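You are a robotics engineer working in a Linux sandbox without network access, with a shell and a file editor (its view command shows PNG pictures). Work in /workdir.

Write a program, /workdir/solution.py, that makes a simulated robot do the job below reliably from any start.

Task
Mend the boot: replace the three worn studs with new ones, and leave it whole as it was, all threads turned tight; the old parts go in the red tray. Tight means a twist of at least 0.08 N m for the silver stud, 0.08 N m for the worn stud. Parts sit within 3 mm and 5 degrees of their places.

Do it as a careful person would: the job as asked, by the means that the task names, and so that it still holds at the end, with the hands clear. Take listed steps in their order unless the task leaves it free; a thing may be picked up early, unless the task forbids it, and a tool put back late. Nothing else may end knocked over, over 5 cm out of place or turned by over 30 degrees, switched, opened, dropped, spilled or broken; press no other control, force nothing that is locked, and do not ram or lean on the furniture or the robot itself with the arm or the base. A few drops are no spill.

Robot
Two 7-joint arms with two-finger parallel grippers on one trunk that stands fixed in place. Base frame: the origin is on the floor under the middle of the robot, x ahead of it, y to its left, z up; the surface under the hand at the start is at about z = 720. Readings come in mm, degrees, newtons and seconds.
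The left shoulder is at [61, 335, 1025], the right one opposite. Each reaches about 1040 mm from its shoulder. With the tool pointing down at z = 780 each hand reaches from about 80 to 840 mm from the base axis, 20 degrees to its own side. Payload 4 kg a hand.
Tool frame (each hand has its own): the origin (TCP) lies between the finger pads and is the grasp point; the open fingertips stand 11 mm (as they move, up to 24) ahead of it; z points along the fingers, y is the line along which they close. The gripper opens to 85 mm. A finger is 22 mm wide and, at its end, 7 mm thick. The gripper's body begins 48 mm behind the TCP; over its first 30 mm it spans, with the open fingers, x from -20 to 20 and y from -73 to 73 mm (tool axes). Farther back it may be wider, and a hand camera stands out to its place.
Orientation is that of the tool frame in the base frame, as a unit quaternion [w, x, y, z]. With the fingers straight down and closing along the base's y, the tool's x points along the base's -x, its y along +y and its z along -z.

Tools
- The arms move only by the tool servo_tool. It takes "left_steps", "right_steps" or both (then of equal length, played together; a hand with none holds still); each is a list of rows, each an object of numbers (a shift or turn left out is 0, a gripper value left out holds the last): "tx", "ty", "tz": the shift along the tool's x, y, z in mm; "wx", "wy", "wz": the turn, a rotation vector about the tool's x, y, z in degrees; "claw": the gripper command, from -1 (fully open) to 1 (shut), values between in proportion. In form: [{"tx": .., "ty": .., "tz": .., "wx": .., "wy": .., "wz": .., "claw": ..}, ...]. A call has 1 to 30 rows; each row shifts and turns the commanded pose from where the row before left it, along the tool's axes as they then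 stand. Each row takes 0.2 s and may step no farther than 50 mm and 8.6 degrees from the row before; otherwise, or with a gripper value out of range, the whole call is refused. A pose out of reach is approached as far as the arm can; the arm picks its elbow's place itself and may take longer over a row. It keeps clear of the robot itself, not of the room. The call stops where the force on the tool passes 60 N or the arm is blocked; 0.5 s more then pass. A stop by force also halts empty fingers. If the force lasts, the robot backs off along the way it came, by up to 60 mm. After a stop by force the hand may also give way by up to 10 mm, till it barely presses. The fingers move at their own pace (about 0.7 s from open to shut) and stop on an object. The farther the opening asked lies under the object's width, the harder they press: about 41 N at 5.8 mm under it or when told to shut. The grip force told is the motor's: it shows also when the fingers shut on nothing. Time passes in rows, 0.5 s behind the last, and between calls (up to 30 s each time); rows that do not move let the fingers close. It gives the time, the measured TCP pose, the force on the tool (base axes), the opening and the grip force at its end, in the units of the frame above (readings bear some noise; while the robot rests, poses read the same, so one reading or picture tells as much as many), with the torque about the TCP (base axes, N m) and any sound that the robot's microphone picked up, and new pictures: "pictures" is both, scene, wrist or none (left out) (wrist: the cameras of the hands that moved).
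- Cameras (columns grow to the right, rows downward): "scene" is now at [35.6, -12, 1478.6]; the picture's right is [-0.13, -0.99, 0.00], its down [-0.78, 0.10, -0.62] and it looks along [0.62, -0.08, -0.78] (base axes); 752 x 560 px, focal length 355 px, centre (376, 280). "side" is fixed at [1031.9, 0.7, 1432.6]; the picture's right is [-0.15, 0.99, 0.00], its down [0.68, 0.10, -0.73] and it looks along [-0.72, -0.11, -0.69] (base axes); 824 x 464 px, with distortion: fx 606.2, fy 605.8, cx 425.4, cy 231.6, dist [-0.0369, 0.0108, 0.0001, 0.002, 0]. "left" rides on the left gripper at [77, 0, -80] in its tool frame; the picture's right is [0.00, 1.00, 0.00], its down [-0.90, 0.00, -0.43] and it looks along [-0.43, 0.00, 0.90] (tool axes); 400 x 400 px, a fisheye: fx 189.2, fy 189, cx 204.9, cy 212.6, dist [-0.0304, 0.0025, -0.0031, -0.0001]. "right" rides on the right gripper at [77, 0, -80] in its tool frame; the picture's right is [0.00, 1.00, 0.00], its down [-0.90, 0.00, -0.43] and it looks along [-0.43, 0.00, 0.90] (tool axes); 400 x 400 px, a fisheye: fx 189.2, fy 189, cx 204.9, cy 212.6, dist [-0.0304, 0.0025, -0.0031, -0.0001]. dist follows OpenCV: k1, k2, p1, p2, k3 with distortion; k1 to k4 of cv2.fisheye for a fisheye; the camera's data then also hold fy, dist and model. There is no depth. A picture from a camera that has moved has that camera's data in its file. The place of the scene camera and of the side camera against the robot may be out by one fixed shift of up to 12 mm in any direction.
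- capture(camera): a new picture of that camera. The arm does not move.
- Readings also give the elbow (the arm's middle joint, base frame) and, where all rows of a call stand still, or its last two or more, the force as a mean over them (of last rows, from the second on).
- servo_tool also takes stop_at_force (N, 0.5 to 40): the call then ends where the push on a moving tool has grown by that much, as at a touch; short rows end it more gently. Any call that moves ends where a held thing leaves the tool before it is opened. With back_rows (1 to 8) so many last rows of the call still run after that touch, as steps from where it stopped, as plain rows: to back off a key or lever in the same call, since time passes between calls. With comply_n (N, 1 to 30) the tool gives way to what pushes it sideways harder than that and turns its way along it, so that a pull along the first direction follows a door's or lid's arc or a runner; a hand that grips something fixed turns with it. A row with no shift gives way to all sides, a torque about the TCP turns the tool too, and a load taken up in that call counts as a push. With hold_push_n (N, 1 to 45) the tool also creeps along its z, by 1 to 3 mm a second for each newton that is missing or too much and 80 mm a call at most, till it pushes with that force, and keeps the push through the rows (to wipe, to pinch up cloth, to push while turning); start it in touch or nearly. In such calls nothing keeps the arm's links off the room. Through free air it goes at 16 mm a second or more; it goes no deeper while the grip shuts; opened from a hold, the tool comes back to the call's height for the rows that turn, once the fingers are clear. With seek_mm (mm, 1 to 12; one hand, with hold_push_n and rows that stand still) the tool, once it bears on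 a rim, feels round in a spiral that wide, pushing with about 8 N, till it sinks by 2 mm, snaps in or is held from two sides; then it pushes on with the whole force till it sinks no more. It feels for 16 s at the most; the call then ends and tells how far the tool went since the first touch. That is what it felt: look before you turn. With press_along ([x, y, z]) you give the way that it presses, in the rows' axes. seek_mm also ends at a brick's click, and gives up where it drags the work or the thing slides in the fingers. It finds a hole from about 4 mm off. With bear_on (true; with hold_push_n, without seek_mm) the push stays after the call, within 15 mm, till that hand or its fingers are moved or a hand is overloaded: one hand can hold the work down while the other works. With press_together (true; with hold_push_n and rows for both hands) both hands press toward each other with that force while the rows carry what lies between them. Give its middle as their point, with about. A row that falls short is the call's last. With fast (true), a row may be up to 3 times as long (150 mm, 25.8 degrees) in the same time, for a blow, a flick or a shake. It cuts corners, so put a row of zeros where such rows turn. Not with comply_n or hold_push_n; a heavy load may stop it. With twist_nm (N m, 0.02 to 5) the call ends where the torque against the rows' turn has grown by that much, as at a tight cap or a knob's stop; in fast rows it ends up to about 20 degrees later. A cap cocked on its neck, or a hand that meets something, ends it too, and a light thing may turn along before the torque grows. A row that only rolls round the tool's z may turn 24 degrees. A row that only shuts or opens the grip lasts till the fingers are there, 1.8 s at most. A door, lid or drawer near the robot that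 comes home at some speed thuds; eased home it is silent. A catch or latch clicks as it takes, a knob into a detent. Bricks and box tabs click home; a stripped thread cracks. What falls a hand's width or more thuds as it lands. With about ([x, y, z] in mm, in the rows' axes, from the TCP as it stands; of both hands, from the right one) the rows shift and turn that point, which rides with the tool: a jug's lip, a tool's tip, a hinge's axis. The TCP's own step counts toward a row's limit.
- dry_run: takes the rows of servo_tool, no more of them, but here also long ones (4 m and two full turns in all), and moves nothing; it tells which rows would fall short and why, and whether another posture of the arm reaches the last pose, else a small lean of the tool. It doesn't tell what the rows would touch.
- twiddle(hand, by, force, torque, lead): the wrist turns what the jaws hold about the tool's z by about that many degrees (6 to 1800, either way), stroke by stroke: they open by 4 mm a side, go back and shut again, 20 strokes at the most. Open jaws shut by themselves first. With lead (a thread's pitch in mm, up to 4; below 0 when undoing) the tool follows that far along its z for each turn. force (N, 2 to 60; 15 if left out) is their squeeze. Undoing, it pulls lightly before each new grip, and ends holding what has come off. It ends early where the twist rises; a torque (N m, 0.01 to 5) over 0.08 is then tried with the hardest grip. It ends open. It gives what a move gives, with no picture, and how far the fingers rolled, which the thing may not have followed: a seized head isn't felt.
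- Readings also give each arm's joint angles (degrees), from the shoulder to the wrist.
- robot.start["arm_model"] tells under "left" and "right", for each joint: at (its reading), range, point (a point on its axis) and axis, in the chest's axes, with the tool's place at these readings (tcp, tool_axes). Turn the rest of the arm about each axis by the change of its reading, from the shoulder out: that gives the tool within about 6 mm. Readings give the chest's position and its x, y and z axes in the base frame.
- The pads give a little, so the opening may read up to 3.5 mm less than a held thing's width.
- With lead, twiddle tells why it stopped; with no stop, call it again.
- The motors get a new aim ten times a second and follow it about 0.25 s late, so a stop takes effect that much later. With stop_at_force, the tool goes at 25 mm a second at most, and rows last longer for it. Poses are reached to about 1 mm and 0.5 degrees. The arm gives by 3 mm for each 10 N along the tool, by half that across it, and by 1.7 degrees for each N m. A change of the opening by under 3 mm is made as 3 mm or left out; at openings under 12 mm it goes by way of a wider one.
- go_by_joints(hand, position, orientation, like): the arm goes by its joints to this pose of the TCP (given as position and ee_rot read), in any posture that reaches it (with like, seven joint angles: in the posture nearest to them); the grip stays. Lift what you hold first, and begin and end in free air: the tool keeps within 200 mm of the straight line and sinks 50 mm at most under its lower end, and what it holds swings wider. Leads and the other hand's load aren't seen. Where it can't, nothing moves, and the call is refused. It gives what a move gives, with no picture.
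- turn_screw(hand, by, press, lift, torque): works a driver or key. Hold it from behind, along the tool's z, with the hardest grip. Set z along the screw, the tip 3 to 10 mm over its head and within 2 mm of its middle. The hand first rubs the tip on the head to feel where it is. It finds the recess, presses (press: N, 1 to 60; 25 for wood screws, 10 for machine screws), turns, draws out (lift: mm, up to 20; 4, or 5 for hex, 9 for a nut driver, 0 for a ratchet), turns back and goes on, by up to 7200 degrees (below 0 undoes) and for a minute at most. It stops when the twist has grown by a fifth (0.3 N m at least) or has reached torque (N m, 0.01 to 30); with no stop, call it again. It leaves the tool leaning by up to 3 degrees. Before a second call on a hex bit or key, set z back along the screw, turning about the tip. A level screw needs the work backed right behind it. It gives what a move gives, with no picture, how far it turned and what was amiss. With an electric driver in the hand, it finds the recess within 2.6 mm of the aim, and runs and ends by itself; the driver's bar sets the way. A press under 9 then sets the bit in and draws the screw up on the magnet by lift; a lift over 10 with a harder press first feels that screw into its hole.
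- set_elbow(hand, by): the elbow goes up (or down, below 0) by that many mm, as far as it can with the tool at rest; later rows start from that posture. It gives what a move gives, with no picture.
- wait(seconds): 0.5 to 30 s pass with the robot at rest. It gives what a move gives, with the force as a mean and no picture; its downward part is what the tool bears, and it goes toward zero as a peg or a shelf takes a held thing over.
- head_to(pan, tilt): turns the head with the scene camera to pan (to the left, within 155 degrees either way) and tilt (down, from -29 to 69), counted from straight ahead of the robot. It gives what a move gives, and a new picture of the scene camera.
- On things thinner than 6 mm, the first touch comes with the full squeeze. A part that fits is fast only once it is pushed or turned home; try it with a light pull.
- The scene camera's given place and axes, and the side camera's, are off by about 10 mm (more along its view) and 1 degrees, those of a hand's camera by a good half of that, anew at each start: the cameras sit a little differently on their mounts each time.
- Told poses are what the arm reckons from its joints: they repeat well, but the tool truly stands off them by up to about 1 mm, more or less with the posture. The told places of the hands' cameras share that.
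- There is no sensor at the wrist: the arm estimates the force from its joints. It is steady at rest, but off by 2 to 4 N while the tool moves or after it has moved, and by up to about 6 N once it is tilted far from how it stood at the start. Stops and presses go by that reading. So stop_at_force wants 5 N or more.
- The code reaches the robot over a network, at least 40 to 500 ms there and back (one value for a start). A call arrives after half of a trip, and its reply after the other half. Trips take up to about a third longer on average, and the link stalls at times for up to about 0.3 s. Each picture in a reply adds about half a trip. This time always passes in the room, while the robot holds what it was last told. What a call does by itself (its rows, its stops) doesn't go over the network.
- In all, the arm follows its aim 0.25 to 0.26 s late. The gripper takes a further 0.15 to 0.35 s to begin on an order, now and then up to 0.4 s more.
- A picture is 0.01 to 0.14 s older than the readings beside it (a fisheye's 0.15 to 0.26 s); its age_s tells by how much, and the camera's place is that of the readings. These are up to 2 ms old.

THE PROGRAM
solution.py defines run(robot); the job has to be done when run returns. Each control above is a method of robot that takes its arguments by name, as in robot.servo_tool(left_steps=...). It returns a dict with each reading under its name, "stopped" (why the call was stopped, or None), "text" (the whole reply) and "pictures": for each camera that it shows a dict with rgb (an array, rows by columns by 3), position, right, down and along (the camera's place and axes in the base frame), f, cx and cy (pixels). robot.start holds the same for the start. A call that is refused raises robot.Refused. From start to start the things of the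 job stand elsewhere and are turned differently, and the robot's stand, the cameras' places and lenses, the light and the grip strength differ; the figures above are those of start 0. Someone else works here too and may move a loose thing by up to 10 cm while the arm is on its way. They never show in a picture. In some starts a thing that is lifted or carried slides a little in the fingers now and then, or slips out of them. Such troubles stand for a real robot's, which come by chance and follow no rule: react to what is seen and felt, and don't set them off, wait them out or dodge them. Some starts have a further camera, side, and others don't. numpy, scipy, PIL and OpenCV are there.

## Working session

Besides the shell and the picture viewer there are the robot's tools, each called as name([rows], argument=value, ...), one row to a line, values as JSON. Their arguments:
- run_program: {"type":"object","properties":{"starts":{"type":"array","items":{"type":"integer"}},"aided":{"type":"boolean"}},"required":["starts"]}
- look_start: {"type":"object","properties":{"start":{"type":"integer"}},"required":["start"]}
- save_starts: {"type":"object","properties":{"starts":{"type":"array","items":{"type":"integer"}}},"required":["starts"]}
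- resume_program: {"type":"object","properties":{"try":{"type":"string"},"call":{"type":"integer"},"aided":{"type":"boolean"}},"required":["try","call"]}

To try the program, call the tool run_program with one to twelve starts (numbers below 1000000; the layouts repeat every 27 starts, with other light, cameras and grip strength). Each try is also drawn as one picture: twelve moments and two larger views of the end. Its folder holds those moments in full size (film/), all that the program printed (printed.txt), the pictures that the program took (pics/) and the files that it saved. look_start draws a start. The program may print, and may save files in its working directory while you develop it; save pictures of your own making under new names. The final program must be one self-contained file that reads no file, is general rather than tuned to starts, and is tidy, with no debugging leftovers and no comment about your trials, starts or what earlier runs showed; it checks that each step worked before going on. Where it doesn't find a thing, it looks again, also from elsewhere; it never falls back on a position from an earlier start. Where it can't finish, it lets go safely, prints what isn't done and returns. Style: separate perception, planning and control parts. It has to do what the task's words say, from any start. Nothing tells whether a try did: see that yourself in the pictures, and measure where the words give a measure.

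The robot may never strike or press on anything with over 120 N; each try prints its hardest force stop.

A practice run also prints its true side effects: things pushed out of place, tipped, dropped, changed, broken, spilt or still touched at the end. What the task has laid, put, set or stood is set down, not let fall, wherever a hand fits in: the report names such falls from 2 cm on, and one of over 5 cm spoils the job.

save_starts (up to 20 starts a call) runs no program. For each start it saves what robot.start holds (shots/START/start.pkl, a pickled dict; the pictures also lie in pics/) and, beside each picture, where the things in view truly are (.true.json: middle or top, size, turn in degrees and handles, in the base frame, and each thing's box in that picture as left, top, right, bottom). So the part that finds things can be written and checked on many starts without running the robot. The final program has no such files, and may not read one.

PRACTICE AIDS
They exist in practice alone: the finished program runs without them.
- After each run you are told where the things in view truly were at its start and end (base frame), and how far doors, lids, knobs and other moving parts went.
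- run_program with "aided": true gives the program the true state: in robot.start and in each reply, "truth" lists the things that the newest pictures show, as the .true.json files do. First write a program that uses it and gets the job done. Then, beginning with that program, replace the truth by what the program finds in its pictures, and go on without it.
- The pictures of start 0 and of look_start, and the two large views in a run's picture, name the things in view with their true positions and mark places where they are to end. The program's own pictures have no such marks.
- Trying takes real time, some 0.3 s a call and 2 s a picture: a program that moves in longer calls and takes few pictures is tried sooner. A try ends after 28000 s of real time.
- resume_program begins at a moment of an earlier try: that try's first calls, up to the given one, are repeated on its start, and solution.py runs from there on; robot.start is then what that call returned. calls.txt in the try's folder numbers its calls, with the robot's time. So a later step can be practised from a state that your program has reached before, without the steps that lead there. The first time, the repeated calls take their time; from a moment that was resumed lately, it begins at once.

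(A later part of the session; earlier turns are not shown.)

run_program(starts=[0,3,7,55,56,58,59,60,69], aided=true)

```text
start 0: the program ran to its end; ended at 1733 s after 734 calls; force stops 0; side effects: stud worn is still touched; picture: runs/016_start0/film.png
truly, at the start (base frame, mm): silver stud middle [590.0, -254.0, 737.0], turned 157.0 degrees; silver stud middle [686.0, 93.0, 858.0], turned -90.0 degrees; silver stud middle [634.0, -50.0, 858.0], turned -90.0 degrees; silver stud middle [575.0, -180.0, 737.0], turned 28.0 degrees; silver stud middle [482.0, -22.0, 737.0], turned 119.0 degrees; silver stud middle [693.0, -107.0, 858.0], turned -90.0 degrees; worn stud middle [644.0, 93.0, 856.0], turned -90.0 degrees; worn stud middle [693.0, -50.0, 856.0], turned -90.0 degrees; worn stud middle [641.0, -107.0, 856.0], turned -90.0 degrees; stud tray top [528.0, 79.0, 733.0], turned -21.0 degrees; red tray middle [528.0, 79.0, 740.0], turned -21.0 degrees; blue football boot middle [665.0, -15.0, 790.0], turned -90.0 degrees; stud changing board middle [615.0, -15.0, 730.0], turned -90.0 degrees; new rubber outsole middle [620.0, 320.0, 731.0], turned -180.0 degrees
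truly, at the end (base frame, mm): silver stud middle [645.0, 94.0, 858.0], turned 61.0 degrees; silver stud middle [687.0, 94.0, 858.0], turned -90.0 degrees; silver stud middle [634.0, -49.0, 858.0], turned -90.0 degrees; silver stud middle [576.0, -180.0, 737.0], turned 28.0 degrees; silver stud middle [641.0, -106.0, 858.0], turned 106.0 degrees; silver stud middle [693.0, -106.0, 858.0], turned -90.0 degrees; worn stud middle [450.0, -521.0, 999.0], turned 64.0 degrees; worn stud middle [517.0, -142.0, 749.0], turned 30.0 degrees; worn stud middle [498.0, 92.0, 741.0], turned 68.0 degrees; stud tray top [528.0, 80.0, 733.0], turned -21.0 degrees; lasted black shoe middle [515.0, 590.0, 786.0], turned -90.0 degrees; soling cradle middle [515.0, 590.0, 754.0], turned -90.0 degrees; new rubber outsole middle [620.0, 320.0, 731.0], turned -180.0 degrees
Setback: there is no room to grip the stud.
Setback: the fingers shut to 0 mm, which is not a stud.
Setback: the fingers shut to 0 mm, which is not a stud.
Setback: the fingers shut to 0 mm, which is not a stud.
Setback: the fingers shut to 0 mm, which is not a stud.
Setback: the fingers shut to 0 mm, which is not a stud.
Setback: the fingers shut to 0 mm, which is not a stud.
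Setback: the fingers shut to 0 mm, which is not a stud.
Setback: the fingers shut to 0 mm, which is not a stud.
Setback: the fingers shut to 0 mm, which is not a stud.
Setback: the fingers shut to 0 mm, which is not a stud.
Setback: the new stud is not where it was seen.
Setback: the hand touched something too early.
Not done: 3

start 3: the program ran to its end; ended at 1688 s after 792 calls; force stops 0; side effects: none; picture: runs/016_start3/film.png
truly, at the start (base frame, mm): silver stud middle [454.0, -349.0, 728.0], turned 174.0 degrees; silver stud middle [564.0, -543.0, 858.0], turned 90.0 degrees; silver stud middle [616.0, -400.0, 858.0], turned 90.0 degrees; silver stud middle [644.0, -186.0, 737.0], turned 161.0 degrees; silver stud middle [706.0, -372.0, 737.0], turned 71.0 degrees; silver stud middle [557.0, -343.0, 858.0], turned 90.0 degrees; worn stud middle [606.0, -543.0, 856.0], turned 90.0 degrees; worn stud middle [557.0, -400.0, 856.0], turned 90.0 degrees; worn stud middle [609.0, -343.0, 856.0], turned 90.0 degrees; stud tray top [728.0, -461.0, 733.0], turned 36.0 degrees; blue football boot middle [585.0, -435.0, 790.0], turned 90.0 degrees; new rubber outsole middle [630.0, -770.0, 731.0], turned 0.0 degrees; order sheet middle [330.0, -840.0, 720.0], its own corners [[231.0, -777.0, 720.0], [220.0, -881.0, 720.0], [429.0, -903.0, 720.0], [440.0, -799.0, 721.0]], 100% lying open; stud changing board middle [635.0, -435.0, 730.0], turned 90.0 degrees
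truly, at the end (base frame, mm): silver stud middle [454.0, -349.0, 728.0], turned 174.0 degrees; silver stud middle [562.0, -544.0, 858.0], turned 90.0 degrees; silver stud middle [614.0, -401.0, 858.0], turned 90.0 degrees; silver stud middle [644.0, -187.0, 737.0], turned 161.0 degrees; silver stud middle [604.0, -544.0, 858.0], turned 63.0 degrees; silver stud middle [554.0, -344.0, 858.0], turned 90.0 degrees; worn stud middle [726.0, -460.0, 742.0], turned -54.0 degrees; worn stud middle [751.0, -443.0, 742.0], turned -54.0 degrees; worn stud middle [702.0, -478.0, 742.0], turned -54.0 degrees; stud tray top [728.0, -462.0, 733.0], turned 36.0 degrees; blue football boot middle [583.0, -436.0, 790.0], turned 90.0 degrees; stud changing board middle [635.0, -436.0, 730.0], turned 90.0 degrees; red tray middle [728.0, -462.0, 740.0], turned 36.0 degrees; new rubber outsole middle [630.0, -770.0, 731.0], turned 0.0 degrees
Setback: the hand touched something too early.
Setback: the fingers shut to 0 mm, which is not a stud.
Setback: the fingers shut to 0 mm, which is not a stud.
Setback: the fingers shut to 0 mm, which is not a stud.
Setback: the fingers shut to 0 mm, which is not a stud.
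Setback: the fingers shut to 0 mm, which is not a stud.
Setback: the fingers shut to 0 mm, which is not a stud.
Setback: the fingers shut to 0 mm, which is not a stud.
Setback: the fingers shut to 0 mm, which is not a stud.
Setback: the fingers shut to 0 mm, which is not a stud.
Setback: the fingers shut to 0 mm, which is not a stud.
Setback: the fingers shut to 0 mm, which is not a stud.
Setback: the fingers shut to 0 mm, which is not a stud.
Setback: the fingers shut to 0 mm, which is not a stud.
Setback: the fingers shut to 0 mm, which is not a stud.
Setback: the fingers shut to 0 mm, which is not a stud.
Setback: the fingers shut to 0 mm, which is not a stud.
Setback: the fingers shut to 0 mm, which is not a stud.
Setback: the fingers shut to 0 mm, which is not a stud.
Setback: the fingers shut to 0 mm, which is not a stud.
Not done: 3
Not done: 0

start 7: the program ran to its end; ended at 1981 s after 897 calls; force stops 0; side effects: none; picture: runs/016_start7/film.png
truly, at the start (base frame, mm): silver stud middle [737.0, -336.0, 737.0], turned 177.0 degrees; silver stud middle [736.0, -7.0, 858.0], turned -90.0 degrees; silver stud middle [684.0, -150.0, 858.0], turned -90.0 degrees; silver stud middle [648.0, -386.0, 728.0], turned 178.0 degrees; silver stud middle [485.0, -248.0, 730.0], turned 176.0 degrees; silver stud middle [743.0, -207.0, 858.0], turned -90.0 degrees; worn stud middle [694.0, -7.0, 856.0], turned -90.0 degrees; worn stud middle [743.0, -150.0, 856.0], turned -90.0 degrees; worn stud middle [691.0, -207.0, 856.0], turned -90.0 degrees; stud tray top [565.0, 55.0, 733.0], turned -90.0 degrees
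truly, at the end (base frame, mm): silver stud middle [810.0, -321.0, 737.0], turned 155.0 degrees; silver stud middle [736.0, -5.0, 858.0], turned -90.0 degrees; silver stud middle [685.0, -148.0, 858.0], turned -90.0 degrees; silver stud middle [648.0, -386.0, 728.0], turned 178.0 degrees; silver stud middle [692.0, -205.0, 858.0], turned -85.0 degrees; silver stud middle [744.0, -205.0, 858.0], turned -90.0 degrees; worn stud middle [568.0, 59.0, 741.0], turned -115.0 degrees; worn stud middle [565.0, 26.0, 742.0], turned 180.0 degrees; worn stud middle [565.0, 86.0, 742.0], turned -179.0 degrees; stud tray top [565.0, 56.0, 733.0], turned -90.0 degrees; lasted black shoe middle [565.0, 490.0, 786.0], turned -90.0 degrees; soling cradle middle [565.0, 490.0, 754.0], turned -90.0 degrees; brown leather quarter middle [710.0, 703.0, 721.0], turned 90.0 degrees
Setback: the new stud is not where it was seen.
Setback: the fingers shut to 0 mm, which is not a stud.
Setback: the fingers shut to 0 mm, which is not a stud.
Setback: the fingers shut to 0 mm, which is not a stud.
Setback: the fingers shut to 0 mm, which is not a stud.
Setback: the fingers shut to 0 mm, which is not a stud.
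Setback: the fingers shut to 0 mm, which is not a stud.
Setback: the fingers shut to 0 mm, which is not a stud.
Setback: the fingers shut to 0 mm, which is not a stud.
Setback: the fingers shut to 0 mm, which is not a stud.
Setback: the fingers shut to 0 mm, which is not a stud.
Setback: the fingers shut to 0 mm, which is not a stud.
Setback: the fingers shut to 0 mm, which is not a stud.
Setback: the fingers shut to 0 mm, which is not a stud.
Setback: the fingers shut to 0 mm, which is not a stud.
Setback: the fingers shut to 0 mm, which is not a stud.
Setback: the fingers shut to 0 mm, which is not a stud.
Setback: the fingers shut to 0 mm, which is not a stud.
Setback: the fingers shut to 0 mm, which is not a stud.
Setback: the fingers shut to 0 mm, which is not a stud.
Setback: the fingers shut to 0 mm, which is not a stud.
Setback: the fingers shut to 0 mm, which is not a stud.
Not done: 3
Not done: 4

start 55: the program ran to its end; ended at 1246 s after 530 calls; force stops 0; side effects: none; picture: runs/016_start55/film.png
truly, at the start (base frame, mm): silver stud middle [707.0, -218.0, 737.0], turned 152.0 degrees; silver stud middle [686.0, 93.0, 858.0], turned -90.0 degrees; silver stud middle [634.0, -50.0, 858.0], turned -90.0 degrees; silver stud middle [531.0, 27.0, 737.0], turned -114.0 degrees; silver stud middle [518.0, -26.0, 737.0], turned -15.0 degrees; silver stud middle [693.0, -107.0, 858.0], turned -90.0 degrees; worn stud middle [644.0, 93.0, 856.0], turned -90.0 degrees; worn stud middle [693.0, -50.0, 856.0], turned -90.0 degrees; worn stud middle [641.0, -107.0, 856.0], turned -90.0 degrees; stud tray top [515.0, 155.0, 733.0], turned -90.0 degrees; blue football boot middle [665.0, -15.0, 790.0], turned -90.0 degrees;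 stud changing board middle [615.0, -15.0, 730.0], turned -90.0 degrees; red tray middle [515.0, 155.0, 740.0], turned -90.0 degrees
truly, at the end (base frame, mm): silver stud middle [644.0, 94.0, 858.0], turned 63.0 degrees; silver stud middle [686.0, 94.0, 858.0], turned -89.0 degrees; silver stud middle [636.0, -49.0, 858.0], turned -89.0 degrees; silver stud middle [643.0, -106.0, 858.0], turned -75.0 degrees; silver stud middle [695.0, -49.0, 858.0], turned 109.0 degrees; silver stud middle [695.0, -106.0, 858.0], turned -89.0 degrees; worn stud middle [514.0, 155.0, 742.0], turned 0.0 degrees; worn stud middle [516.0, 126.0, 742.0], turned -180.0 degrees; worn stud middle [516.0, 186.0, 742.0], turned -180.0 degrees; stud tray top [515.0, 155.0, 733.0], turned -90.0 degrees; lasted black shoe middle [515.0, 590.0, 786.0], turned -90.0 degrees; soling cradle middle [515.0, 590.0, 754.0], turned -90.0 degrees; new rubber outsole middle [620.0, 320.0, 731.0], turned -180.0 degrees
Setback: the fingers shut to 0 mm, which is not a stud.
Setback: the fingers shut to 0 mm, which is not a stud.

start 56: the program ran to its end; ended at 1407 s after 649 calls; force stops 0; side effects: none; picture: runs/016_start56/film.png
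truly, at the start (base frame, mm): silver stud middle [582.0, -177.0, 737.0], turned 51.0 degrees; silver stud middle [686.0, 93.0, 858.0], turned -90.0 degrees; silver stud middle [634.0, -50.0, 858.0], turned -90.0 degrees; silver stud middle [492.0, -273.0, 738.0], turned -172.0 degrees; silver stud middle [460.0, -193.0, 738.0], turned -172.0 degrees; silver stud middle [693.0, -107.0, 858.0], turned -90.0 degrees; worn stud middle [644.0, 93.0, 856.0], turned -90.0 degrees; worn stud middle [693.0, -50.0, 856.0], turned -90.0 degrees; worn stud middle [641.0, -107.0, 856.0], turned -90.0 degrees; stud tray top [516.0, 68.0, 733.0], turned -142.0 degrees; red tray middle [516.0, 68.0, 740.0], turned -142.0 degrees; blue football boot middle [665.0, -15.0, 790.0], turned -90.0 degrees
truly, at the end (base frame, mm): silver stud middle [641.0, -107.0, 858.0], turned -135.0 degrees; silver stud middle [687.0, 92.0, 858.0], turned -90.0 degrees; silver stud middle [634.0, -50.0, 858.0], turned -90.0 degrees; silver stud middle [645.0, 93.0, 858.0], turned 121.0 degrees; silver stud middle [459.0, -193.0, 738.0], turned 176.0 degrees; silver stud middle [693.0, -108.0, 858.0], turned -90.0 degrees; worn stud middle [518.0, 67.0, 742.0], turned 128.0 degrees; worn stud middle [492.0, 47.0, 742.0], turned 128.0 degrees; worn stud middle [540.0, 85.0, 742.0], turned 128.0 degrees; stud tray top [516.0, 68.0, 733.0], turned -142.0 degrees; lasted black shoe middle [515.0, 590.0, 786.0], turned -90.0 degrees; soling cradle middle [515.0, 590.0, 754.0], turned -90.0 degrees; new rubber outsole middle [620.0, 320.0, 731.0], turned -180.0 degrees
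Setback: the red tray is not to be seen.
Setback: the new stud is not where it was seen.
Setback: the fingers shut to 0 mm, which is not a stud.
Setback: the fingers shut to 0 mm, which is not a stud.
Setback: the fingers shut to 0 mm, which is not a stud.
Setback: the fingers shut to 0 mm, which is not a stud.
Setback: the fingers shut to 0 mm, which is not a stud.
Setback: the fingers shut to 0 mm, which is not a stud.
Setback: the fingers shut to 0 mm, which is not a stud.
Setback: the fingers shut to 0 mm, which is not a stud.
Setback: the fingers shut to 0 mm, which is not a stud.
Not done: 3

start 58: the program ran to its end; ended at 2054 s after 943 calls; force stops 0; side effects: none; picture: runs/016_start58/film.png
truly, at the start (base frame, mm): silver stud middle [520.0, -206.0, 737.0], turned 83.0 degrees; silver stud middle [686.0, 143.0, 858.0], turned -90.0 degrees; silver stud middle [634.0, 0.0, 858.0], turned -90.0 degrees; silver stud middle [767.0, 76.0, 737.0], turned -62.0 degrees; silver stud middle [624.0, -136.0, 737.0], turned -34.0 degrees; silver stud middle [693.0, -57.0, 858.0], turned -90.0 degrees; worn stud middle [644.0, 143.0, 856.0], turned -90.0 degrees; worn stud middle [693.0, 0.0, 856.0], turned -90.0 degrees; worn stud middle [641.0, -57.0, 856.0], turned -90.0 degrees; stud tray top [512.0, 72.0, 733.0], turned 127.0 degrees; red tray middle [512.0, 72.0, 740.0], turned 127.0 degrees; blue football boot middle [665.0, 35.0, 790.0], turned -90.0 degrees
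truly, at the end (base frame, mm): silver stud middle [640.0, -58.0, 858.0], turned -70.0 degrees; silver stud middle [685.0, 142.0, 858.0], turned -90.0 degrees; silver stud middle [633.0, -1.0, 858.0], turned -90.0 degrees; silver stud middle [767.0, 75.0, 737.0], turned -62.0 degrees; silver stud middle [490.0, -116.0, 747.0], turned -60.0 degrees; silver stud middle [692.0, -58.0, 858.0], turned -90.0 degrees; worn stud middle [512.0, 70.0, 742.0], turned 36.0 degrees; worn stud middle [533.0, 50.0, 741.0], turned -79.0 degrees; worn stud middle [495.0, 94.0, 742.0], turned -143.0 degrees; stud tray top [512.0, 72.0, 733.0], turned 127.0 degrees; lasted black shoe middle [515.0, 640.0, 786.0], turned -90.0 degrees; soling cradle middle [515.0, 640.0, 754.0], turned -90.0 degrees; new rubber outsole middle [620.0, 370.0, 731.0], turned -180.0 degrees
Setback: the fingers shut to 0 mm, which is not a stud.
Setback: the fingers shut to 0 mm, which is not a stud.
Setback: the fingers shut to 0 mm, which is not a stud.
Setback: the fingers shut to 0 mm, which is not a stud.
Setback: the fingers shut to 0 mm, which is not a stud.
Setback: the fingers shut to 0 mm, which is not a stud.
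Setback: the fingers shut to 0 mm, which is not a stud.
Setback: the fingers shut to 0 mm, which is not a stud.
Setback: the fingers shut to 0 mm, which is not a stud.
Setback: the fingers shut to 0 mm, which is not a stud.
Setback: the fingers shut to 0 mm, which is not a stud.
Setback: the fingers shut to 0 mm, which is not a stud.
Setback: the fingers shut to 0 mm, which is not a stud.
Setback: the fingers shut to 0 mm, which is not a stud.
Setback: the fingers shut to 0 mm, which is not a stud.
Setback: the fingers shut to 0 mm, which is not a stud.
Setback: the fingers shut to 0 mm, which is not a stud.
Setback: the fingers shut to 0 mm, which is not a stud.
Setback: the fingers shut to 0 mm, which is not a stud.
Setback: the fingers shut to 0 mm, which is not a stud.
Setback: the fingers shut to 0 mm, which is not a stud.
Setback: the fingers shut to 0 mm, which is not a stud.
Not done: 3
Not done: 4

start 59: the program ran to its end; ended at 1388 s after 617 calls; force stops 0; side effects: none; picture: runs/016_start59/film.png
truly, at the start (base frame, mm): silver stud middle [522.0, 71.0, 737.0], turned 155.0 degrees; silver stud middle [686.0, 93.0, 858.0], turned -90.0 degrees; silver stud middle [634.0, -50.0, 858.0], turned -90.0 degrees; silver stud middle [495.0, -14.0, 738.0], turned 58.0 degrees; silver stud middle [576.0, -151.0, 737.0], turned 55.0 degrees; silver stud middle [693.0, -107.0, 858.0], turned -90.0 degrees; worn stud middle [644.0, 93.0, 856.0], turned -90.0 degrees; worn stud middle [693.0, -50.0, 856.0], turned -90.0 degrees; worn stud middle [641.0, -107.0, 856.0], turned -90.0 degrees; stud tray top [515.0, 155.0, 733.0], turned -90.0 degrees; blue football boot middle [665.0, -15.0, 790.0], turned -90.0 degrees; red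 tray middle [515.0, 155.0, 740.0], turned -90.0 degrees; stud changing board middle [615.0, -15.0, 730.0], turned -90.0 degrees
truly, at the end (base frame, mm): silver stud middle [643.0, -105.0, 858.0], turned 106.0 degrees; silver stud middle [687.0, 96.0, 858.0], turned -90.0 degrees; silver stud middle [636.0, -48.0, 858.0], turned -90.0 degrees; silver stud middle [695.0, -47.0, 858.0], turned 108.0 degrees; silver stud middle [576.0, -151.0, 737.0], turned 56.0 degrees; silver stud middle [695.0, -104.0, 858.0], turned -90.0 degrees; worn stud middle [645.0, 95.0, 856.0], turned -90.0 degrees; worn stud middle [527.0, -108.0, 750.0], turned 157.0 degrees; worn stud middle [520.0, -141.0, 749.0], turned -148.0 degrees; stud tray top [515.0, 156.0, 733.0], turned -90.0 degrees; lasted black shoe middle [515.0, 590.0, 786.0], turned -90.0 degrees; soling cradle middle [515.0, 590.0, 754.0], turned -90.0 degrees; new rubber outsole middle [620.0, 320.0, 731.0], turned -180.0 degrees
Setback: there is no room to grip the stud.
Setback: the fingers shut to 0 mm, which is not a stud.
Setback: the new stud is not where it was seen.
Setback: the new stud is not where it was seen.
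Setback: the new stud is not where it was seen.
Setback: the new stud is not where it was seen.
Setback: the new stud is not where it was seen.
Setback: there is no room to grip the stud.
Setback: the new stud is not where it was seen.
Setback: there is no room to grip the stud.
Setback: there is no room to grip the stud.
Setback: the new stud is not where it was seen.
Not done: 4

start 60: the program ran to its end; ended at 2191 s after 990 calls; force stops 0; side effects: none; picture: runs/016_start60/film.png
truly, at the start (base frame, mm): silver stud middle [447.0, -367.0, 728.0], turned -137.0 degrees; silver stud middle [564.0, -543.0, 858.0], turned 90.0 degrees; silver stud middle [616.0, -400.0, 858.0], turned 90.0 degrees; silver stud middle [508.0, -391.0, 737.0], turned -68.0 degrees; silver stud middle [671.0, -514.0, 737.0], turned -72.0 degrees; silver stud middle [557.0, -343.0, 858.0], turned 90.0 degrees; worn stud middle [606.0, -543.0, 856.0], turned 90.0 degrees; worn stud middle [557.0, -400.0, 856.0], turned 90.0 degrees; worn stud middle [609.0, -343.0, 856.0], turned 90.0 degrees; stud tray top [735.0, -605.0, 733.0], turned 90.0 degrees; blue football boot middle [585.0, -435.0, 790.0], turned 90.0 degrees; stud changing board middle [635.0, -435.0, 730.0], turned 90.0 degrees; red tray middle [735.0, -605.0, 740.0], turned 90.0 degrees; new rubber outsole middle [630.0, -770.0, 731.0], turned 0.0 degrees
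truly, at the end (base frame, mm): silver stud middle [447.0, -367.0, 728.0], turned -137.0 degrees; silver stud middle [565.0, -545.0, 858.0], turned 90.0 degrees; silver stud middle [617.0, -402.0, 858.0], turned 90.0 degrees; silver stud middle [508.0, -391.0, 737.0], turned -68.0 degrees; silver stud middle [607.0, -545.0, 858.0], turned 63.0 degrees; silver stud middle [558.0, -345.0, 858.0], turned 90.0 degrees; worn stud middle [736.0, -604.0, 741.0], turned -180.0 degrees; worn stud middle [736.0, -577.0, 742.0], turned 179.0 degrees; worn stud middle [736.0, -636.0, 741.0], turned -180.0 degrees; stud tray top [735.0, -606.0, 733.0], turned 90.0 degrees; blue football boot middle [586.0, -437.0, 790.0], turned 90.0 degrees; stud changing board middle [635.0, -436.0, 730.0], turned 90.0 degrees; red tray middle [735.0, -606.0, 740.0], turned 90.0 degrees; new rubber outsole middle [630.0, -770.0, 731.0], turned 0.0 degrees
Setback: the fingers shut to 0 mm, which is not a stud.
Setback: the fingers shut to 0 mm, which is not a stud.
Setback: the fingers shut to 0 mm, which is not a stud.
Setback: the fingers shut to 0 mm, which is not a stud.
Setback: the fingers shut to 0 mm, which is not a stud.
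Setback: the fingers shut to 0 mm, which is not a stud.
Setback: the fingers shut to 0 mm, which is not a stud.
Setback: the fingers shut to 0 mm, which is not a stud.
Setback: the fingers shut to 0 mm, which is not a stud.
Setback: the fingers shut to 0 mm, which is not a stud.
Setback: the fingers shut to 0 mm, which is not a stud.
Setback: the fingers shut to 0 mm, which is not a stud.
Setback: the fingers shut to 0 mm, which is not a stud.
Setback: the fingers shut to 0 mm, which is not a stud.
Setback: the fingers shut to 0 mm, which is not a stud.
Setback: the fingers shut to 0 mm, which is not a stud.
Setback: the fingers shut to 0 mm, which is not a stud.
Setback: the fingers shut to 0 mm, which is not a stud.
Setback: the fingers shut to 0 mm, which is not a stud.
Setback: the fingers shut to 0 mm, which is not a stud.
Setback: the fingers shut to 0 mm, which is not a stud.
Setback: the fingers shut to 0 mm, which is not a stud.
Setback: the fingers shut to 0 mm, which is not a stud.
Setback: the fingers shut to 0 mm, which is not a stud.
Setback: the fingers shut to 0 mm, which is not a stud.
Setback: the fingers shut to 0 mm, which is not a stud.
Not done: 3
Not done: 0

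start 69: the program ran to its end; ended at 1514 s after 849 calls; force stops 0; side effects: stud boot was pushed out of place; picture: runs/016_start69/film.png
truly, at the start (base frame, mm): silver stud middle [629.0, -235.0, 737.0], turned 140.0 degrees; silver stud middle [834.0, -207.0, 858.0], turned -135.0 degrees; silver stud middle [696.0, -272.0, 858.0], turned -135.0 degrees; silver stud middle [677.0, -440.0, 737.0], turned -54.0 degrees; silver stud middle [720.0, -423.0, 737.0], turned 171.0 degrees; silver stud middle [697.0, -354.0, 858.0], turned -135.0 degrees; worn stud middle [804.0, -178.0, 856.0], turned -135.0 degrees; worn stud middle [737.0, -313.0, 856.0], turned -135.0 degrees; worn stud middle [660.0, -317.0, 856.0], turned -135.0 degrees; stud tray top [711.0, -94.0, 733.0], turned -133.0 degrees
truly, at the end (base frame, mm): silver stud middle [613.0, -230.0, 738.0], turned 139.0 degrees; silver stud middle [712.0, -153.0, 858.0], turned -102.0 degrees; silver stud middle [632.0, -282.0, 858.0], turned -102.0 degrees; silver stud middle [513.0, -251.0, 747.0], turned -78.0 degrees; silver stud middle [721.0, -423.0, 737.0], turned 171.0 degrees; silver stud middle [679.0, -350.0, 858.0], turned -102.0 degrees; worn stud middle [671.0, -144.0, 858.0], turned 180.0 degrees; worn stud middle [649.0, -79.0, 741.0], turned 54.0 degrees; worn stud middle [705.0, -59.0, 741.0], turned 49.0 degrees; stud tray top [675.0, -65.0, 733.0], turned -157.0 degrees; blue football boot middle [670.0, -254.0, 790.0], turned -102.0 degrees
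Setback: there is no room to grip the stud.
Setback: the fingers shut to 0 mm, which is not a stud.
Setback: the fingers shut to 0 mm, which is not a stud.
Setback: the fingers shut to 0 mm, which is not a stud.
Setback: the fingers shut to 0 mm, which is not a stud.
Setback: the fingers shut to 0 mm, which is not a stud.
Setback: the stud slipped out of the fingers.
Setback: the block's holes are not to be seen.
Setback: the block's holes are not to be seen.
Setback: the block's holes are not to be seen.
Setback: the block's holes are not to be seen.
Setback: the block's holes are not to be seen.
Setback: the block's holes are not to be seen.
Setback: the block's holes are not to be seen.
Setback: the block's holes are not to be seen.
Setback: the block's holes are not to be seen.
Setback: the block's holes are not to be seen.
Setback: the block's holes are not to be seen.
Setback: the block's holes are not to be seen.
Setback: the block's holes are not to be seen.
Setback: the block's holes are not to be seen.
Setback: the block's holes are not to be seen.
Setback: the block's holes are not to be seen.
Setback: the block's holes are not to be seen.
Setback: the block's holes are not to be seen.
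Setback: the block's holes are not to be seen.
Setback: the block's holes are not to be seen.
Setback: the block's holes are not to be seen.
Setback: the block's holes are not to be seen.
Setback: the block's holes are not to be seen.
Setback: the block's holes are not to be seen.
Setback: the block's holes are not to be seen.
Setback: the block's holes are not to be seen.
Setback: the block's holes are not to be seen.
Setback: the block's holes are not to be seen.
Setback: the block's holes are not to be seen.
Not done: stray
Not done: 0
Not done: 3
Not done: 4
```

```bash
cd /workdir; for s in 3 55; do echo == $s; grep -A8 ">> inspect_socket" runs/016_start$s/trace.txt | grep -E "inspect|search|empty" | cut -c1-100 | head -36; done
```

```text
== 3
>> inspect_socket 3 worn
  = search sunk worn [ 556.6 -400.2  856.5] h33 t0 s2.34
  = search sunk worn [ 557.  -400.2  858.8] h37 t0 s2.18
  = search sunk worn [ 557.3 -400.5  861.1] h38 t0 s1.84
>> inspect_socket 3 new
  = search sunk new [ 535.3 -405.5  858.5] h28 t0 s1.74
  = search sunk new [ 536.4 -407.1  860.8] h88 t0 s1.74
  = search sunk new [ 535.4 -404.3  863.1] h85 t0 s1.73
>> inspect_socket 3 new
  = search sunk new [ 535.6 -406.9  858.5] h85 t0 s1.74
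  = search sunk new [ 535.  -404.7  860.8] h80 t0 s1.72
  = search sunk new [ 534.1 -402.2  863.1] h80 t0 s1.74
>> inspect_socket 0 worn
  = search sunk worn [ 607.6 -343.4  856.5] h21 t0 s2.41
  = search sunk worn [ 608.1 -343.3  858.8] h24 t0 s2.31
  = search sunk worn [ 608.6 -342.9  861.1] h24 t0 s2.05
>> inspect_socket 0 new
  = search sunk new [ 611.9 -337.1  858.5] h15 t0 s1.10
  = search sunk new [ 612.2 -335.4  860.8] h12 t0 s1.14
  = search sunk new [ 612.2 -335.1  863.1] h63 t0 s1.19
>> inspect_socket 0 new
  = search sunk new [ 610.9 -336.5  858.5] h23 t0 s1.02
  = search sunk new [ 610.7 -335.1  860.8] h9 t0 s1.17
  = search sunk new [ 611.1 -334.9  863.1] h11 t0 s1.25
>> inspect_socket 0 new
  = search sunk new [ 611.1 -337.4  858.5] h13 t0 s1.03
  = search sunk new [ 611.5 -335.6  860.8] h10 t0 s1.13
  = search sunk new [ 611.5 -335.6  863.1] h10 t0 s1.16
>> inspect_socket 4 worn
  = search sunk worn [ 605.2 -543.4  856.5] h30 t0 s2.42
  = search sunk worn [ 605.6 -543.5  858.8] h30 t0 s2.29
  = search sunk worn [ 606.1 -543.3  861.1] h31 t0 s1.91
>> inspect_socket 4 new
  = search sunk new [ 627.7 -522.7  858.5] h-2 t0 s1.77
  = search sunk new [ 629.  -524.9  860.8] h-78 t0 s1.72
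  = search sunk new [ 613.  -537.5  863.1] h28 t0 s0.14
== 55
>> inspect_socket 0 worn
  = search sunk worn [ 641.7 -106.6  856. ] h30 t0 s2.48
  = search sunk worn [ 642.1 -106.5  858.3] h29 t0 s2.23
  = search sunk worn [ 642.1 -105.7  860.6] h28 t0 s1.86
>> inspect_socket 0 new
  = search sunk new [ 637.5 -110.9  858. ] h-0 t0 s-0.24
  = search sunk new [ 617.  -111.2  860.3] h73 t0 s1.75
  = search sunk new [ 618.5 -111.6  862.6] h73 t0 s1.76
>> inspect_socket 0 new
  = search sunk new [ 635.9 -106.6  858. ] h45 t0 s-0.24
  = search sunk new [ 636.9 -108.9  860.3] h-7 t0 s-0.21
  = search sunk new [ 637.3 -108.   862.6] h47 t0 s-0.21
  = empty_socket (array([ 642.5, -106.3,  852. ]), array([-0.8,  0.9,  0. ]))
>> inspect_socket 3 worn
  = search sunk worn [694.6 -48.8 856. ] h29 t0 s2.49
  = search sunk worn [695.  -48.6 858.3] h30 t0 s2.33
  = search sunk worn [695.1 -48.2 860.6] h29 t0 s1.98
>> inspect_socket 3 new
  = search sunk new [703.6 -44.3 858. ] h12 t0 s-0.05
  = search sunk new [703.8 -44.8 860.3] h22 t0 s-0.07
  = search sunk new [703.7 -45.7 862.6] h13 t0 s-0.10
  = empty_socket (array([695.3, -48.4, 852. ]), array([0.7, 0.4, 0. ]))
>> inspect_socket 4 worn
  = search sunk worn [644.5  93.5 856. ] h32 t0 s2.32
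  = search sunk worn [644.8  93.2 858.3] h31 t0 s2.16
  = search sunk worn [644.6  92.4 860.6] h31 t0 s1.87
>> inspect_socket 4 new
  = search sunk new [639.   94.4 858. ] h14 t0 s0.27
  = search sunk new [638.6  93.5 860.3] h13 t0 s0.27
  = search sunk new [615.1 105.9 862.6] h0 t0 s1.69
>> inspect_socket 4 new
  = search sunk new [639.6  94.1 858. ] h23 t0 s0.32
  = search sunk new [638.3  92.9 860.3] h15 t0 s0.26
  = search sunk new [638.6  92.6 862.6] h13 t0 s0.26
  = empty_socket (array([644.1,  93.3, 852. ]), array([-0.9,  0.4,  0. ]))
```

```bash
cd /workdir && grep -h "= held" runs/016_start*/trace.txt | cut -c10-150 | sed 's/np.float64//; s/array//g' | head -130 | paste - - | column -t -s$'\t' | cut -c1-220
```

```text
bash: column: command not found
```

```bash
cd /workdir && python - <<'P'
import glob,re
for f in sorted(glob.glob('runs/016_start*/trace.txt')):
    step=''; out=[]
    for l in open(f):
        if l.startswith('>>') and l.split()[1] in('pick','lay_on_block','raise_stud','put_in_tray','bring_new','resume_new','remove_worn'): step=l.split()[1][:3]
        if '= held' in l:
            n=[float(x) for x in re.findall(r'-?\d+\.?\d*',l)]
            if len(n)==8: out.append(f"{step}{l.split()[2][0]}({n[0]-n[4]:.0f},{n[2]-n[6]:.0f},{n[3]-n[7]:.0f})")
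            else: out.append(step+'?')
    print(f[5:16],' '.join(out))
P
```

```text
016_start0/ picg(-1,-1,1) layt(-1,-0,1) raig(-0,0,2) rait(1,1,2) putt(1,1,0) putt(1,0,0) brig(-1,-0,1) brit(-1,-1,1) brit(-1,-0,1) picg(1,-1,1) layt(-0,0,2) raig(-1,-0,2) rait(1,1,3) putt(0,1,0) putt(-0,0,0) putt(1,-0,0) putt(1,-0,0) brig(0,-0,0) brit(0,0,0) brit(-0,-0,0) picg(1,2,2) layt(0,2,1) picg(0,2,179) layt(0,2,80)
016_start3/ picg(1,1,3) layt(0,1,2) raig(-0,0,2) rait(0,0,3) putt(0,6,0) putt(-0,6,0) putt(0,1,0) putt(-1,1,0) putt(0,1,0) putt(-0,2,0) brig(-0,0,1) brit(-0,-0,1) brit(-0,0,1)
016_start55 picg(-1,-0,1) layt(-2,-0,1) raig(-1,-1,2) rait(0,-0,1) putt(0,0,0) putt(-0,1,0) brig(1,0,2) brit(0,-0,2) brit(1,0,2) picg(0,0,3) layt(0,-0,2) raig(-0,-0,2) rait(0,-0,3) putt(1,1,0) putt(0,1,0) brig(0,0,0) brit(-0,-0,0) brit(0,-1,1) picg(-2,1,1) layt(-1,0,1) raig(-0,-1,2) rait(0,-1,2) putt(-0,-0,0) putt(-0,0,0) brig(-1,0,1) brit(-1,-0,1) brit(-1,-1,1)
016_start56 picg(-0,0,1) layt(1,0,1) raig(-1,-1,1) rait(-1,-1,3) putt(-0,0,0) putt(-1,-0,0) putt(-1,0,0) putt(-1,0,0) putt(-1,0,0) putt(-1,0,0) putt(-1,1,0) putt(-1,1,0) putt(-1,-0,0) brig(0,0,0) brit(0,-0,0) brit(0,0,0) picg(-1,-0,0) layt(-1,-0,1) raig(-0,0,1) rait(-0,-1,2) putt(-2,0,0) putt(-1,1,0) putt(0,1,0) putt(1,2,0) brig(0,0,0) brit(-0,-0,1) brit(0,-0,1)
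016_start58 picg(1,1,0) layt(0,1,0) raig(0,2,1) rait(1,2,3) putt(-1,3,0) putt(-1,5,0) putt(-1,1,0) putt(1,2,0) putt(0,5,0) putt(1,7,0) brig(1,1,2) brit(0,4,-1) brit(-0,4,-1) picg(0,2,0) layt(-1,1,0) raig(-1,-1,2) rait(-0,0,1)
016_start59 picg(-1,1,1) layt(-1,1,1) raig(1,1,2) rait(2,0,2) putt(0,0,0) putt(0,0,0) brig(-1,0,1) brit(-2,3,1) brit(-1,3,1) picg(-2,0,1) layt(-2,1,1) raig(1,1,2) rait(1,-0,3) putt(0,0,0) putt(1,0,0) brig(-1,0,2) brit(-1,2,-1) brit(-1,3,2) picg(-2,2,2) layt(-2,2,0) picg(-2,2,2) layt(-2,2,0)
016_start60 picg(0,1,3) layt(0,1,3) raig(-0,-1,1) rait(0,-1,1) putt(-0,1,0) putt(1,1,0) putt(2,1,0) putt(1,0,0) putt(0,1,0) putt(0,1,0) brig(0,0,0) brit(1,-0,0) brit(0,0,0)
016_start69 picg(1,1,0) layt(0,1,-1) raig(0,-0,1) rait(1,-0,2) putt(1,1,0) putt(-0,1,0) putt(0,1,0) putt(0,1,0)
016_start7/ picg(-2,-1,-26) layt(-2,-1,-4) picg(1,-0,2) layt(1,-0,1) raig(-1,-1,1) rait(0,-1,2) putt(0,0,0) putt(0,0,0) putt(0,0,0) putt(-0,0,1) putt(0,-0,0) putt(0,0,0) brig(-0,-0,1) brit(0,-0,1) brit(-1,-0,1)
```

```bash
cd /workdir && grep -n "plan_turning\|^!! \(remove\|pick\|bring\)" runs/016_start69/trace.txt | head -20; awk '/inspect_socket 4 worn/{c++} c>=1' runs/016_start69/trace.txt | head -70 | cut -c1-175
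```

```text
47:!! pick there is no room to grip the stud
152:  = plan_turning Turning(lean=0, low=-148.19629535938924, high=151.80370464061076, offset=0.0)
210:  = plan_turning Turning(lean=0, low=-146.55788316575132, high=153.44211683424868, offset=0.0)
245:  = plan_turning Turning(lean=0, low=-147.47671644253907, high=152.52328355746093, offset=0.0)
280:  = plan_turning Turning(lean=0, low=-148.09226623379783, high=151.90773376620217, offset=0.0)
335:  = plan_turning Turning(lean=0, low=-149.51585713583648, high=150.48414286416352, offset=0.0)
373:  = plan_turning Turning(lean=0, low=-149.50726301130953, high=150.49273698869047, offset=0.0)
410:  = plan_turning Turning(lean=0, low=-149.5464596159792, high=150.4535403840208, offset=0.0)
445:  = plan_turning Turning(lean=28, low=-47.99031524398794, high=72.00968475601206, offset=-4.0)
482:!! remove_worn the stud slipped out of the fingers
>> inspect_socket 4 worn
  . servo r 12  t 739.1 [779.9, -161.2, 909.0] F [0.7, 0.6, 1.4] Mz -0.13 g 35.6 J [13, 62, 1, 30, -2, 78, -61]  
  . servo r 17  t 743.4 [788.7, -204.0, 909.2] F [0.6, -0.2, 1.9] Mz -0.09 g 35.6 J [6, 63, -14, 30, 13, 78, 59]  
  = search sunk worn [ 804.6 -176.9  856. ] h45 t0 s2.36
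  = search sunk worn [ 804.3 -176.3  858.3] h-13 t0 s2.16
  = search sunk worn [ 804.2 -175.8  860.6] h44 t0 s1.96
>> reach_stud 4 1
  = plan_turning Turning(lean=28, low=-47.99031524398794, high=72.00968475601206, offset=-4.0)
  . servo r 18  t 749.0 [799.1, -171.5, 909.9] F [-0.4, -0.7, 2.5] Mz 0.07 g 24.8 J [26, 63, 14, 34, 13, 72, -68]  
 > descend
  . servo r 7 {'stop_at_force': 14} t 751.0 [799.9, -171.5, 884.5] F [-0.5, 0.0, 3.8] Mz 0.09 g 24.8 J [26, 64, 14, 36, 13, 69, -69]  
  . servo r 2  t 752.0 [799.8, -171.5, 883.3] F [-0.6, -0.4, 3.3] Mz 0.14 g 24.8 J [26, 64, 14, 36, 13, 69, -69]  
  . servo r 2  t 753.0 [798.7, -171.3, 883.3] F [-0.3, -1.1, 2.4] Mz 0.03 g 24.8 J [26, 64, 14, 37, 13, 69, -69]  
  . servo r 2  t 754.0 [799.7, -171.8, 880.4] F [0.7, -0.1, 1.3] Mz -0.03 g 24.8 J [26, 64, 14, 36, 13, 69, -69]  
 > unscrew
  . servo r 17  t 758.6 [801.8, -183.3, 881.4] F [-1.6, -0.4, -6.7] Mz -0.14 g 16.7 J [-8, 71, -43, 29, 15, 74, 64]  
  . servo r 3  t 759.9 [801.8, -183.4, 881.4] F [-3.1, -0.9, -6.4] Mz -0.17 g 16.7 J [-8, 71, -43, 29, 15, 74, 64]  
  = comes_free False
  . servo r 19  t 764.7 [799.4, -169.9, 881.8] F [-0.2, 1.0, 2.0] Mz -0.07 g 25.1 J [27, 66, 16, 33, 12, 72, -72]  
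  . servo r 17  t 769.1 [801.6, -185.0, 882.6] F [-2.7, 0.1, -8.7] Mz -0.05 g 16.5 J [-8, 71, -44, 29, 16, 75, 64]  
  . servo r 3  t 770.3 [801.6, -184.9, 882.7] F [-3.0, 0.1, -8.6] Mz -0.06 g 16.5 J [-8, 71, -44, 29, 16, 75, 64]  
  = comes_free False
  . servo r 19  t 774.9 [800.0, -171.2, 881.9] F [-0.7, 0.9, 2.8] Mz 0.01 g 25.1 J [26, 66, 15, 32, 12, 73, -72]  
  . servo r 17  t 779.5 [801.8, -183.5, 882.5] F [2.1, 2.2, -8.1] Mz 0.06 g 16.7 J [-8, 71, -43, 30, 15, 74, 64]  
  . servo r 3  t 780.7 [801.9, -183.6, 882.5] F [0.7, 3.1, -8.1] Mz 0.05 g 16.7 J [-8, 71, -43, 30, 15, 74, 64]  
  = comes_free False
  . servo r 19  t 785.6 [800.0, -170.6, 882.9] F [0.2, -0.6, 3.0] Mz -0.05 g 25.1 J [26, 66, 17, 32, 11, 73, -71]  
  . servo r 17  t 790.5 [802.1, -183.3, 883.2] F [-0.1, 1.9, -8.5] Mz -0.02 g 16.7 J [-7, 71, -42, 28, 14, 75, 65]  
  . servo r 3  t 791.7 [802.1, -183.4, 883.2] F [-0.5, 2.1, -8.6] Mz -0.01 g 16.7 J [-8, 71, -42, 29, 14, 75, 65]  
  = comes_free False
  . servo r 19  t 796.5 [799.4, -170.9, 882.0] F [-0.6, 0.2, 2.7] Mz 0.05 g 25.1 J [27, 66, 17, 33, 11, 72, -72]  
  . servo r 17  t 801.4 [801.9, -183.7, 882.6] F [0.4, 2.7, -8.9] Mz 0.06 g 16.7 J [-8, 70, -41, 29, 13, 74, 65]  
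  . servo r 3  t 802.5 [801.9, -183.7, 882.6] F [0.2, 2.4, -9.1] Mz 0.1 g 16.7 J [-8, 71, -41, 29, 13, 74, 65]  
  = comes_free False
  . servo r 19  t 807.4 [799.9, -171.1, 881.8] F [-0.1, -0.3, 2.4] Mz 0.07 g 25.1 J [27, 66, 18, 32, 10, 73, -71]  
  . servo r 17  t 811.8 [802.2, -183.0, 883.4] F [0.6, 2.3, -9.1] Mz 0.07 g 16.7 J [-7, 71, -42, 28, 14, 75, 65]  
  . servo r 3  t 813.0 [802.3, -183.0, 883.4] F [0.5, 2.4, -9.8] Mz 0.1 g 16.7 J [-7, 71, -43, 28, 14, 75, 65]  
  . servo r 5 {'stop_at_force': 9} t 814.6 [802.4, -183.2, 883.4] F [4.7, 3.9, -9.6] Mz 0.05 g 16.7 J [-7, 71, -43, 27, 14, 76, 65]  
  = comes_free True
>> put_in_tray
>> look_in_tray
  . servo r 16  t 817.4 [664.5, -130.9, 943.1] F [0.3, 2.9, -3.3] Mz -0.06 g 0.0 J [6, 48, -25, 56, 15, 74, 2] stopped in row 10 (right hand): the held thing left the tool; th
!! look_in_tray the stud slipped out of the fingers
!! put_in_tray the stud slipped out of the fingers
!! remove_worn the stud slipped out of the fingers
!! change_stud the stud slipped out of the fingers
  . servo r 1  t 818.6 [665.0, -131.9, 941.5] F [0.7, 1.4, -1.0] Mz -0.1 g 8.1 J [6, 48, -25, 56, 15, 74, 2]  
  . servo r 2 {'stop_at_force': 15} t 820.6 [664.5, -132.4, 972.0] F [-0.1, 0.5, 0.0] Mz -0.19 g 8.1 J [6, 47, -25, 52, 15, 78, 3]  
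>> recover stray
  . servo r 2  t 821.7 [664.8, -132.3, 978.8] F [1.4, 1.1, 1.4] Mz -0.15 g 8.1 J [6, 47, -25, 51, 15, 80, 3]  
  . go_by r 0 {'position': [449.73292, -520.31196, 1020.0], 'orientation': [0.0, 0.9755772243944378, -0.21965673047472212, 0.0], 'like': [-25.37774386134917, 18.27352885488487
>> survey
  . servo r 11  t 828.4 [648.2, -276.0, 975.1] F [-0.1, -0.8, 1.0] Mz -0.09 g 84.8 J [-2, 26, -10, 92, 7, 38, -5]  
  . servo r 9  t 831.3 [881.5, -244.8, 924.7] F [0.6, -2.1, 0.5] Mz -0.04 g 84.8 J [4, 65, -7, 24, 7, 66, -1]  
  . servo r 7  t 833.7 [739.3, -373.7, 925.0] F [-0.1, 0.1, 1.0] Mz -0.1 g 84.8 J [-7, 40, -6, 77, 6, 38, -4]  
  . servo r 7  t 836.0 [575.5, -480.2, 927.6] F [0.4, 0.7, 2.3] Mz -0.15 g 84.8 J [-19, 25, -4, 102, 3, 32, -2]  
  . servo r 9  t 838.6 [378.9, -332.0, 932.7] F [0.8, 0.3, 1.9] Mz -0.06 g 84.8 J [-14, 2, -13, 131, 0, 32, 1]  
  . servo r 8  t 841.1 [537.2, -204.0, 929.9] F [0.3, 0.0, 0.8] Mz -0.09 g 84.8 J [2, 22, -16, 108, 11, 33, -10]  
  . servo r 8  t 843.6 [691.5, -68.9, 926.1] F [-0.1, -0.3, 2.1] Mz -0.14 g 84.8 J [14, 41, -15, 76, 15, 39, -10]  
  = search_boot (0.86, array([ 671., -255.,  852.]))
!! fit_block the block's holes are not to be seen
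!! survey the block's holes are not to be seen
!! recover the block's holes are not to be seen
  . servo r 2 {'stop_at_force': 15} t 846.4 [691.1, -68.7, 955.4] F [1.2, 0.5, 1.7] Mz -0.1 g 84.8 J [13, 40, -17, 73, 16, 44, -10]  
>> recover stray
  . servo r 2  t 847.4 [691.3, -69.1, 979.6] F [-0.2, 0.1, 0.7] Mz -0.07 g 84.8 J [13, 38, -17, 71, 15, 47, -9]  
  . go_by r 0 {'position': [449.73292, -520.31196, 1020.0], 'orientation': [0.0, 0.9755772243944378, -0.21965673047472212, 0.0], 'like': [-25.37774386134917, 18.27352885488487
>> survey
  . servo r 10  t 852.8 [575.4, -266.7, 973.5] F [0.6, -0.3, 1.2] Mz -0.06 g 84.8 J [-2, 18, -11, 106, 7, 32, -5]  
  . servo r 8  t 855.2 [759.3, -133.1, 924.2] F [2.2, -0.3, 1.7] Mz 0.01 g 84.8 J [11, 46, -10, 65, 11, 44, -6]  
```

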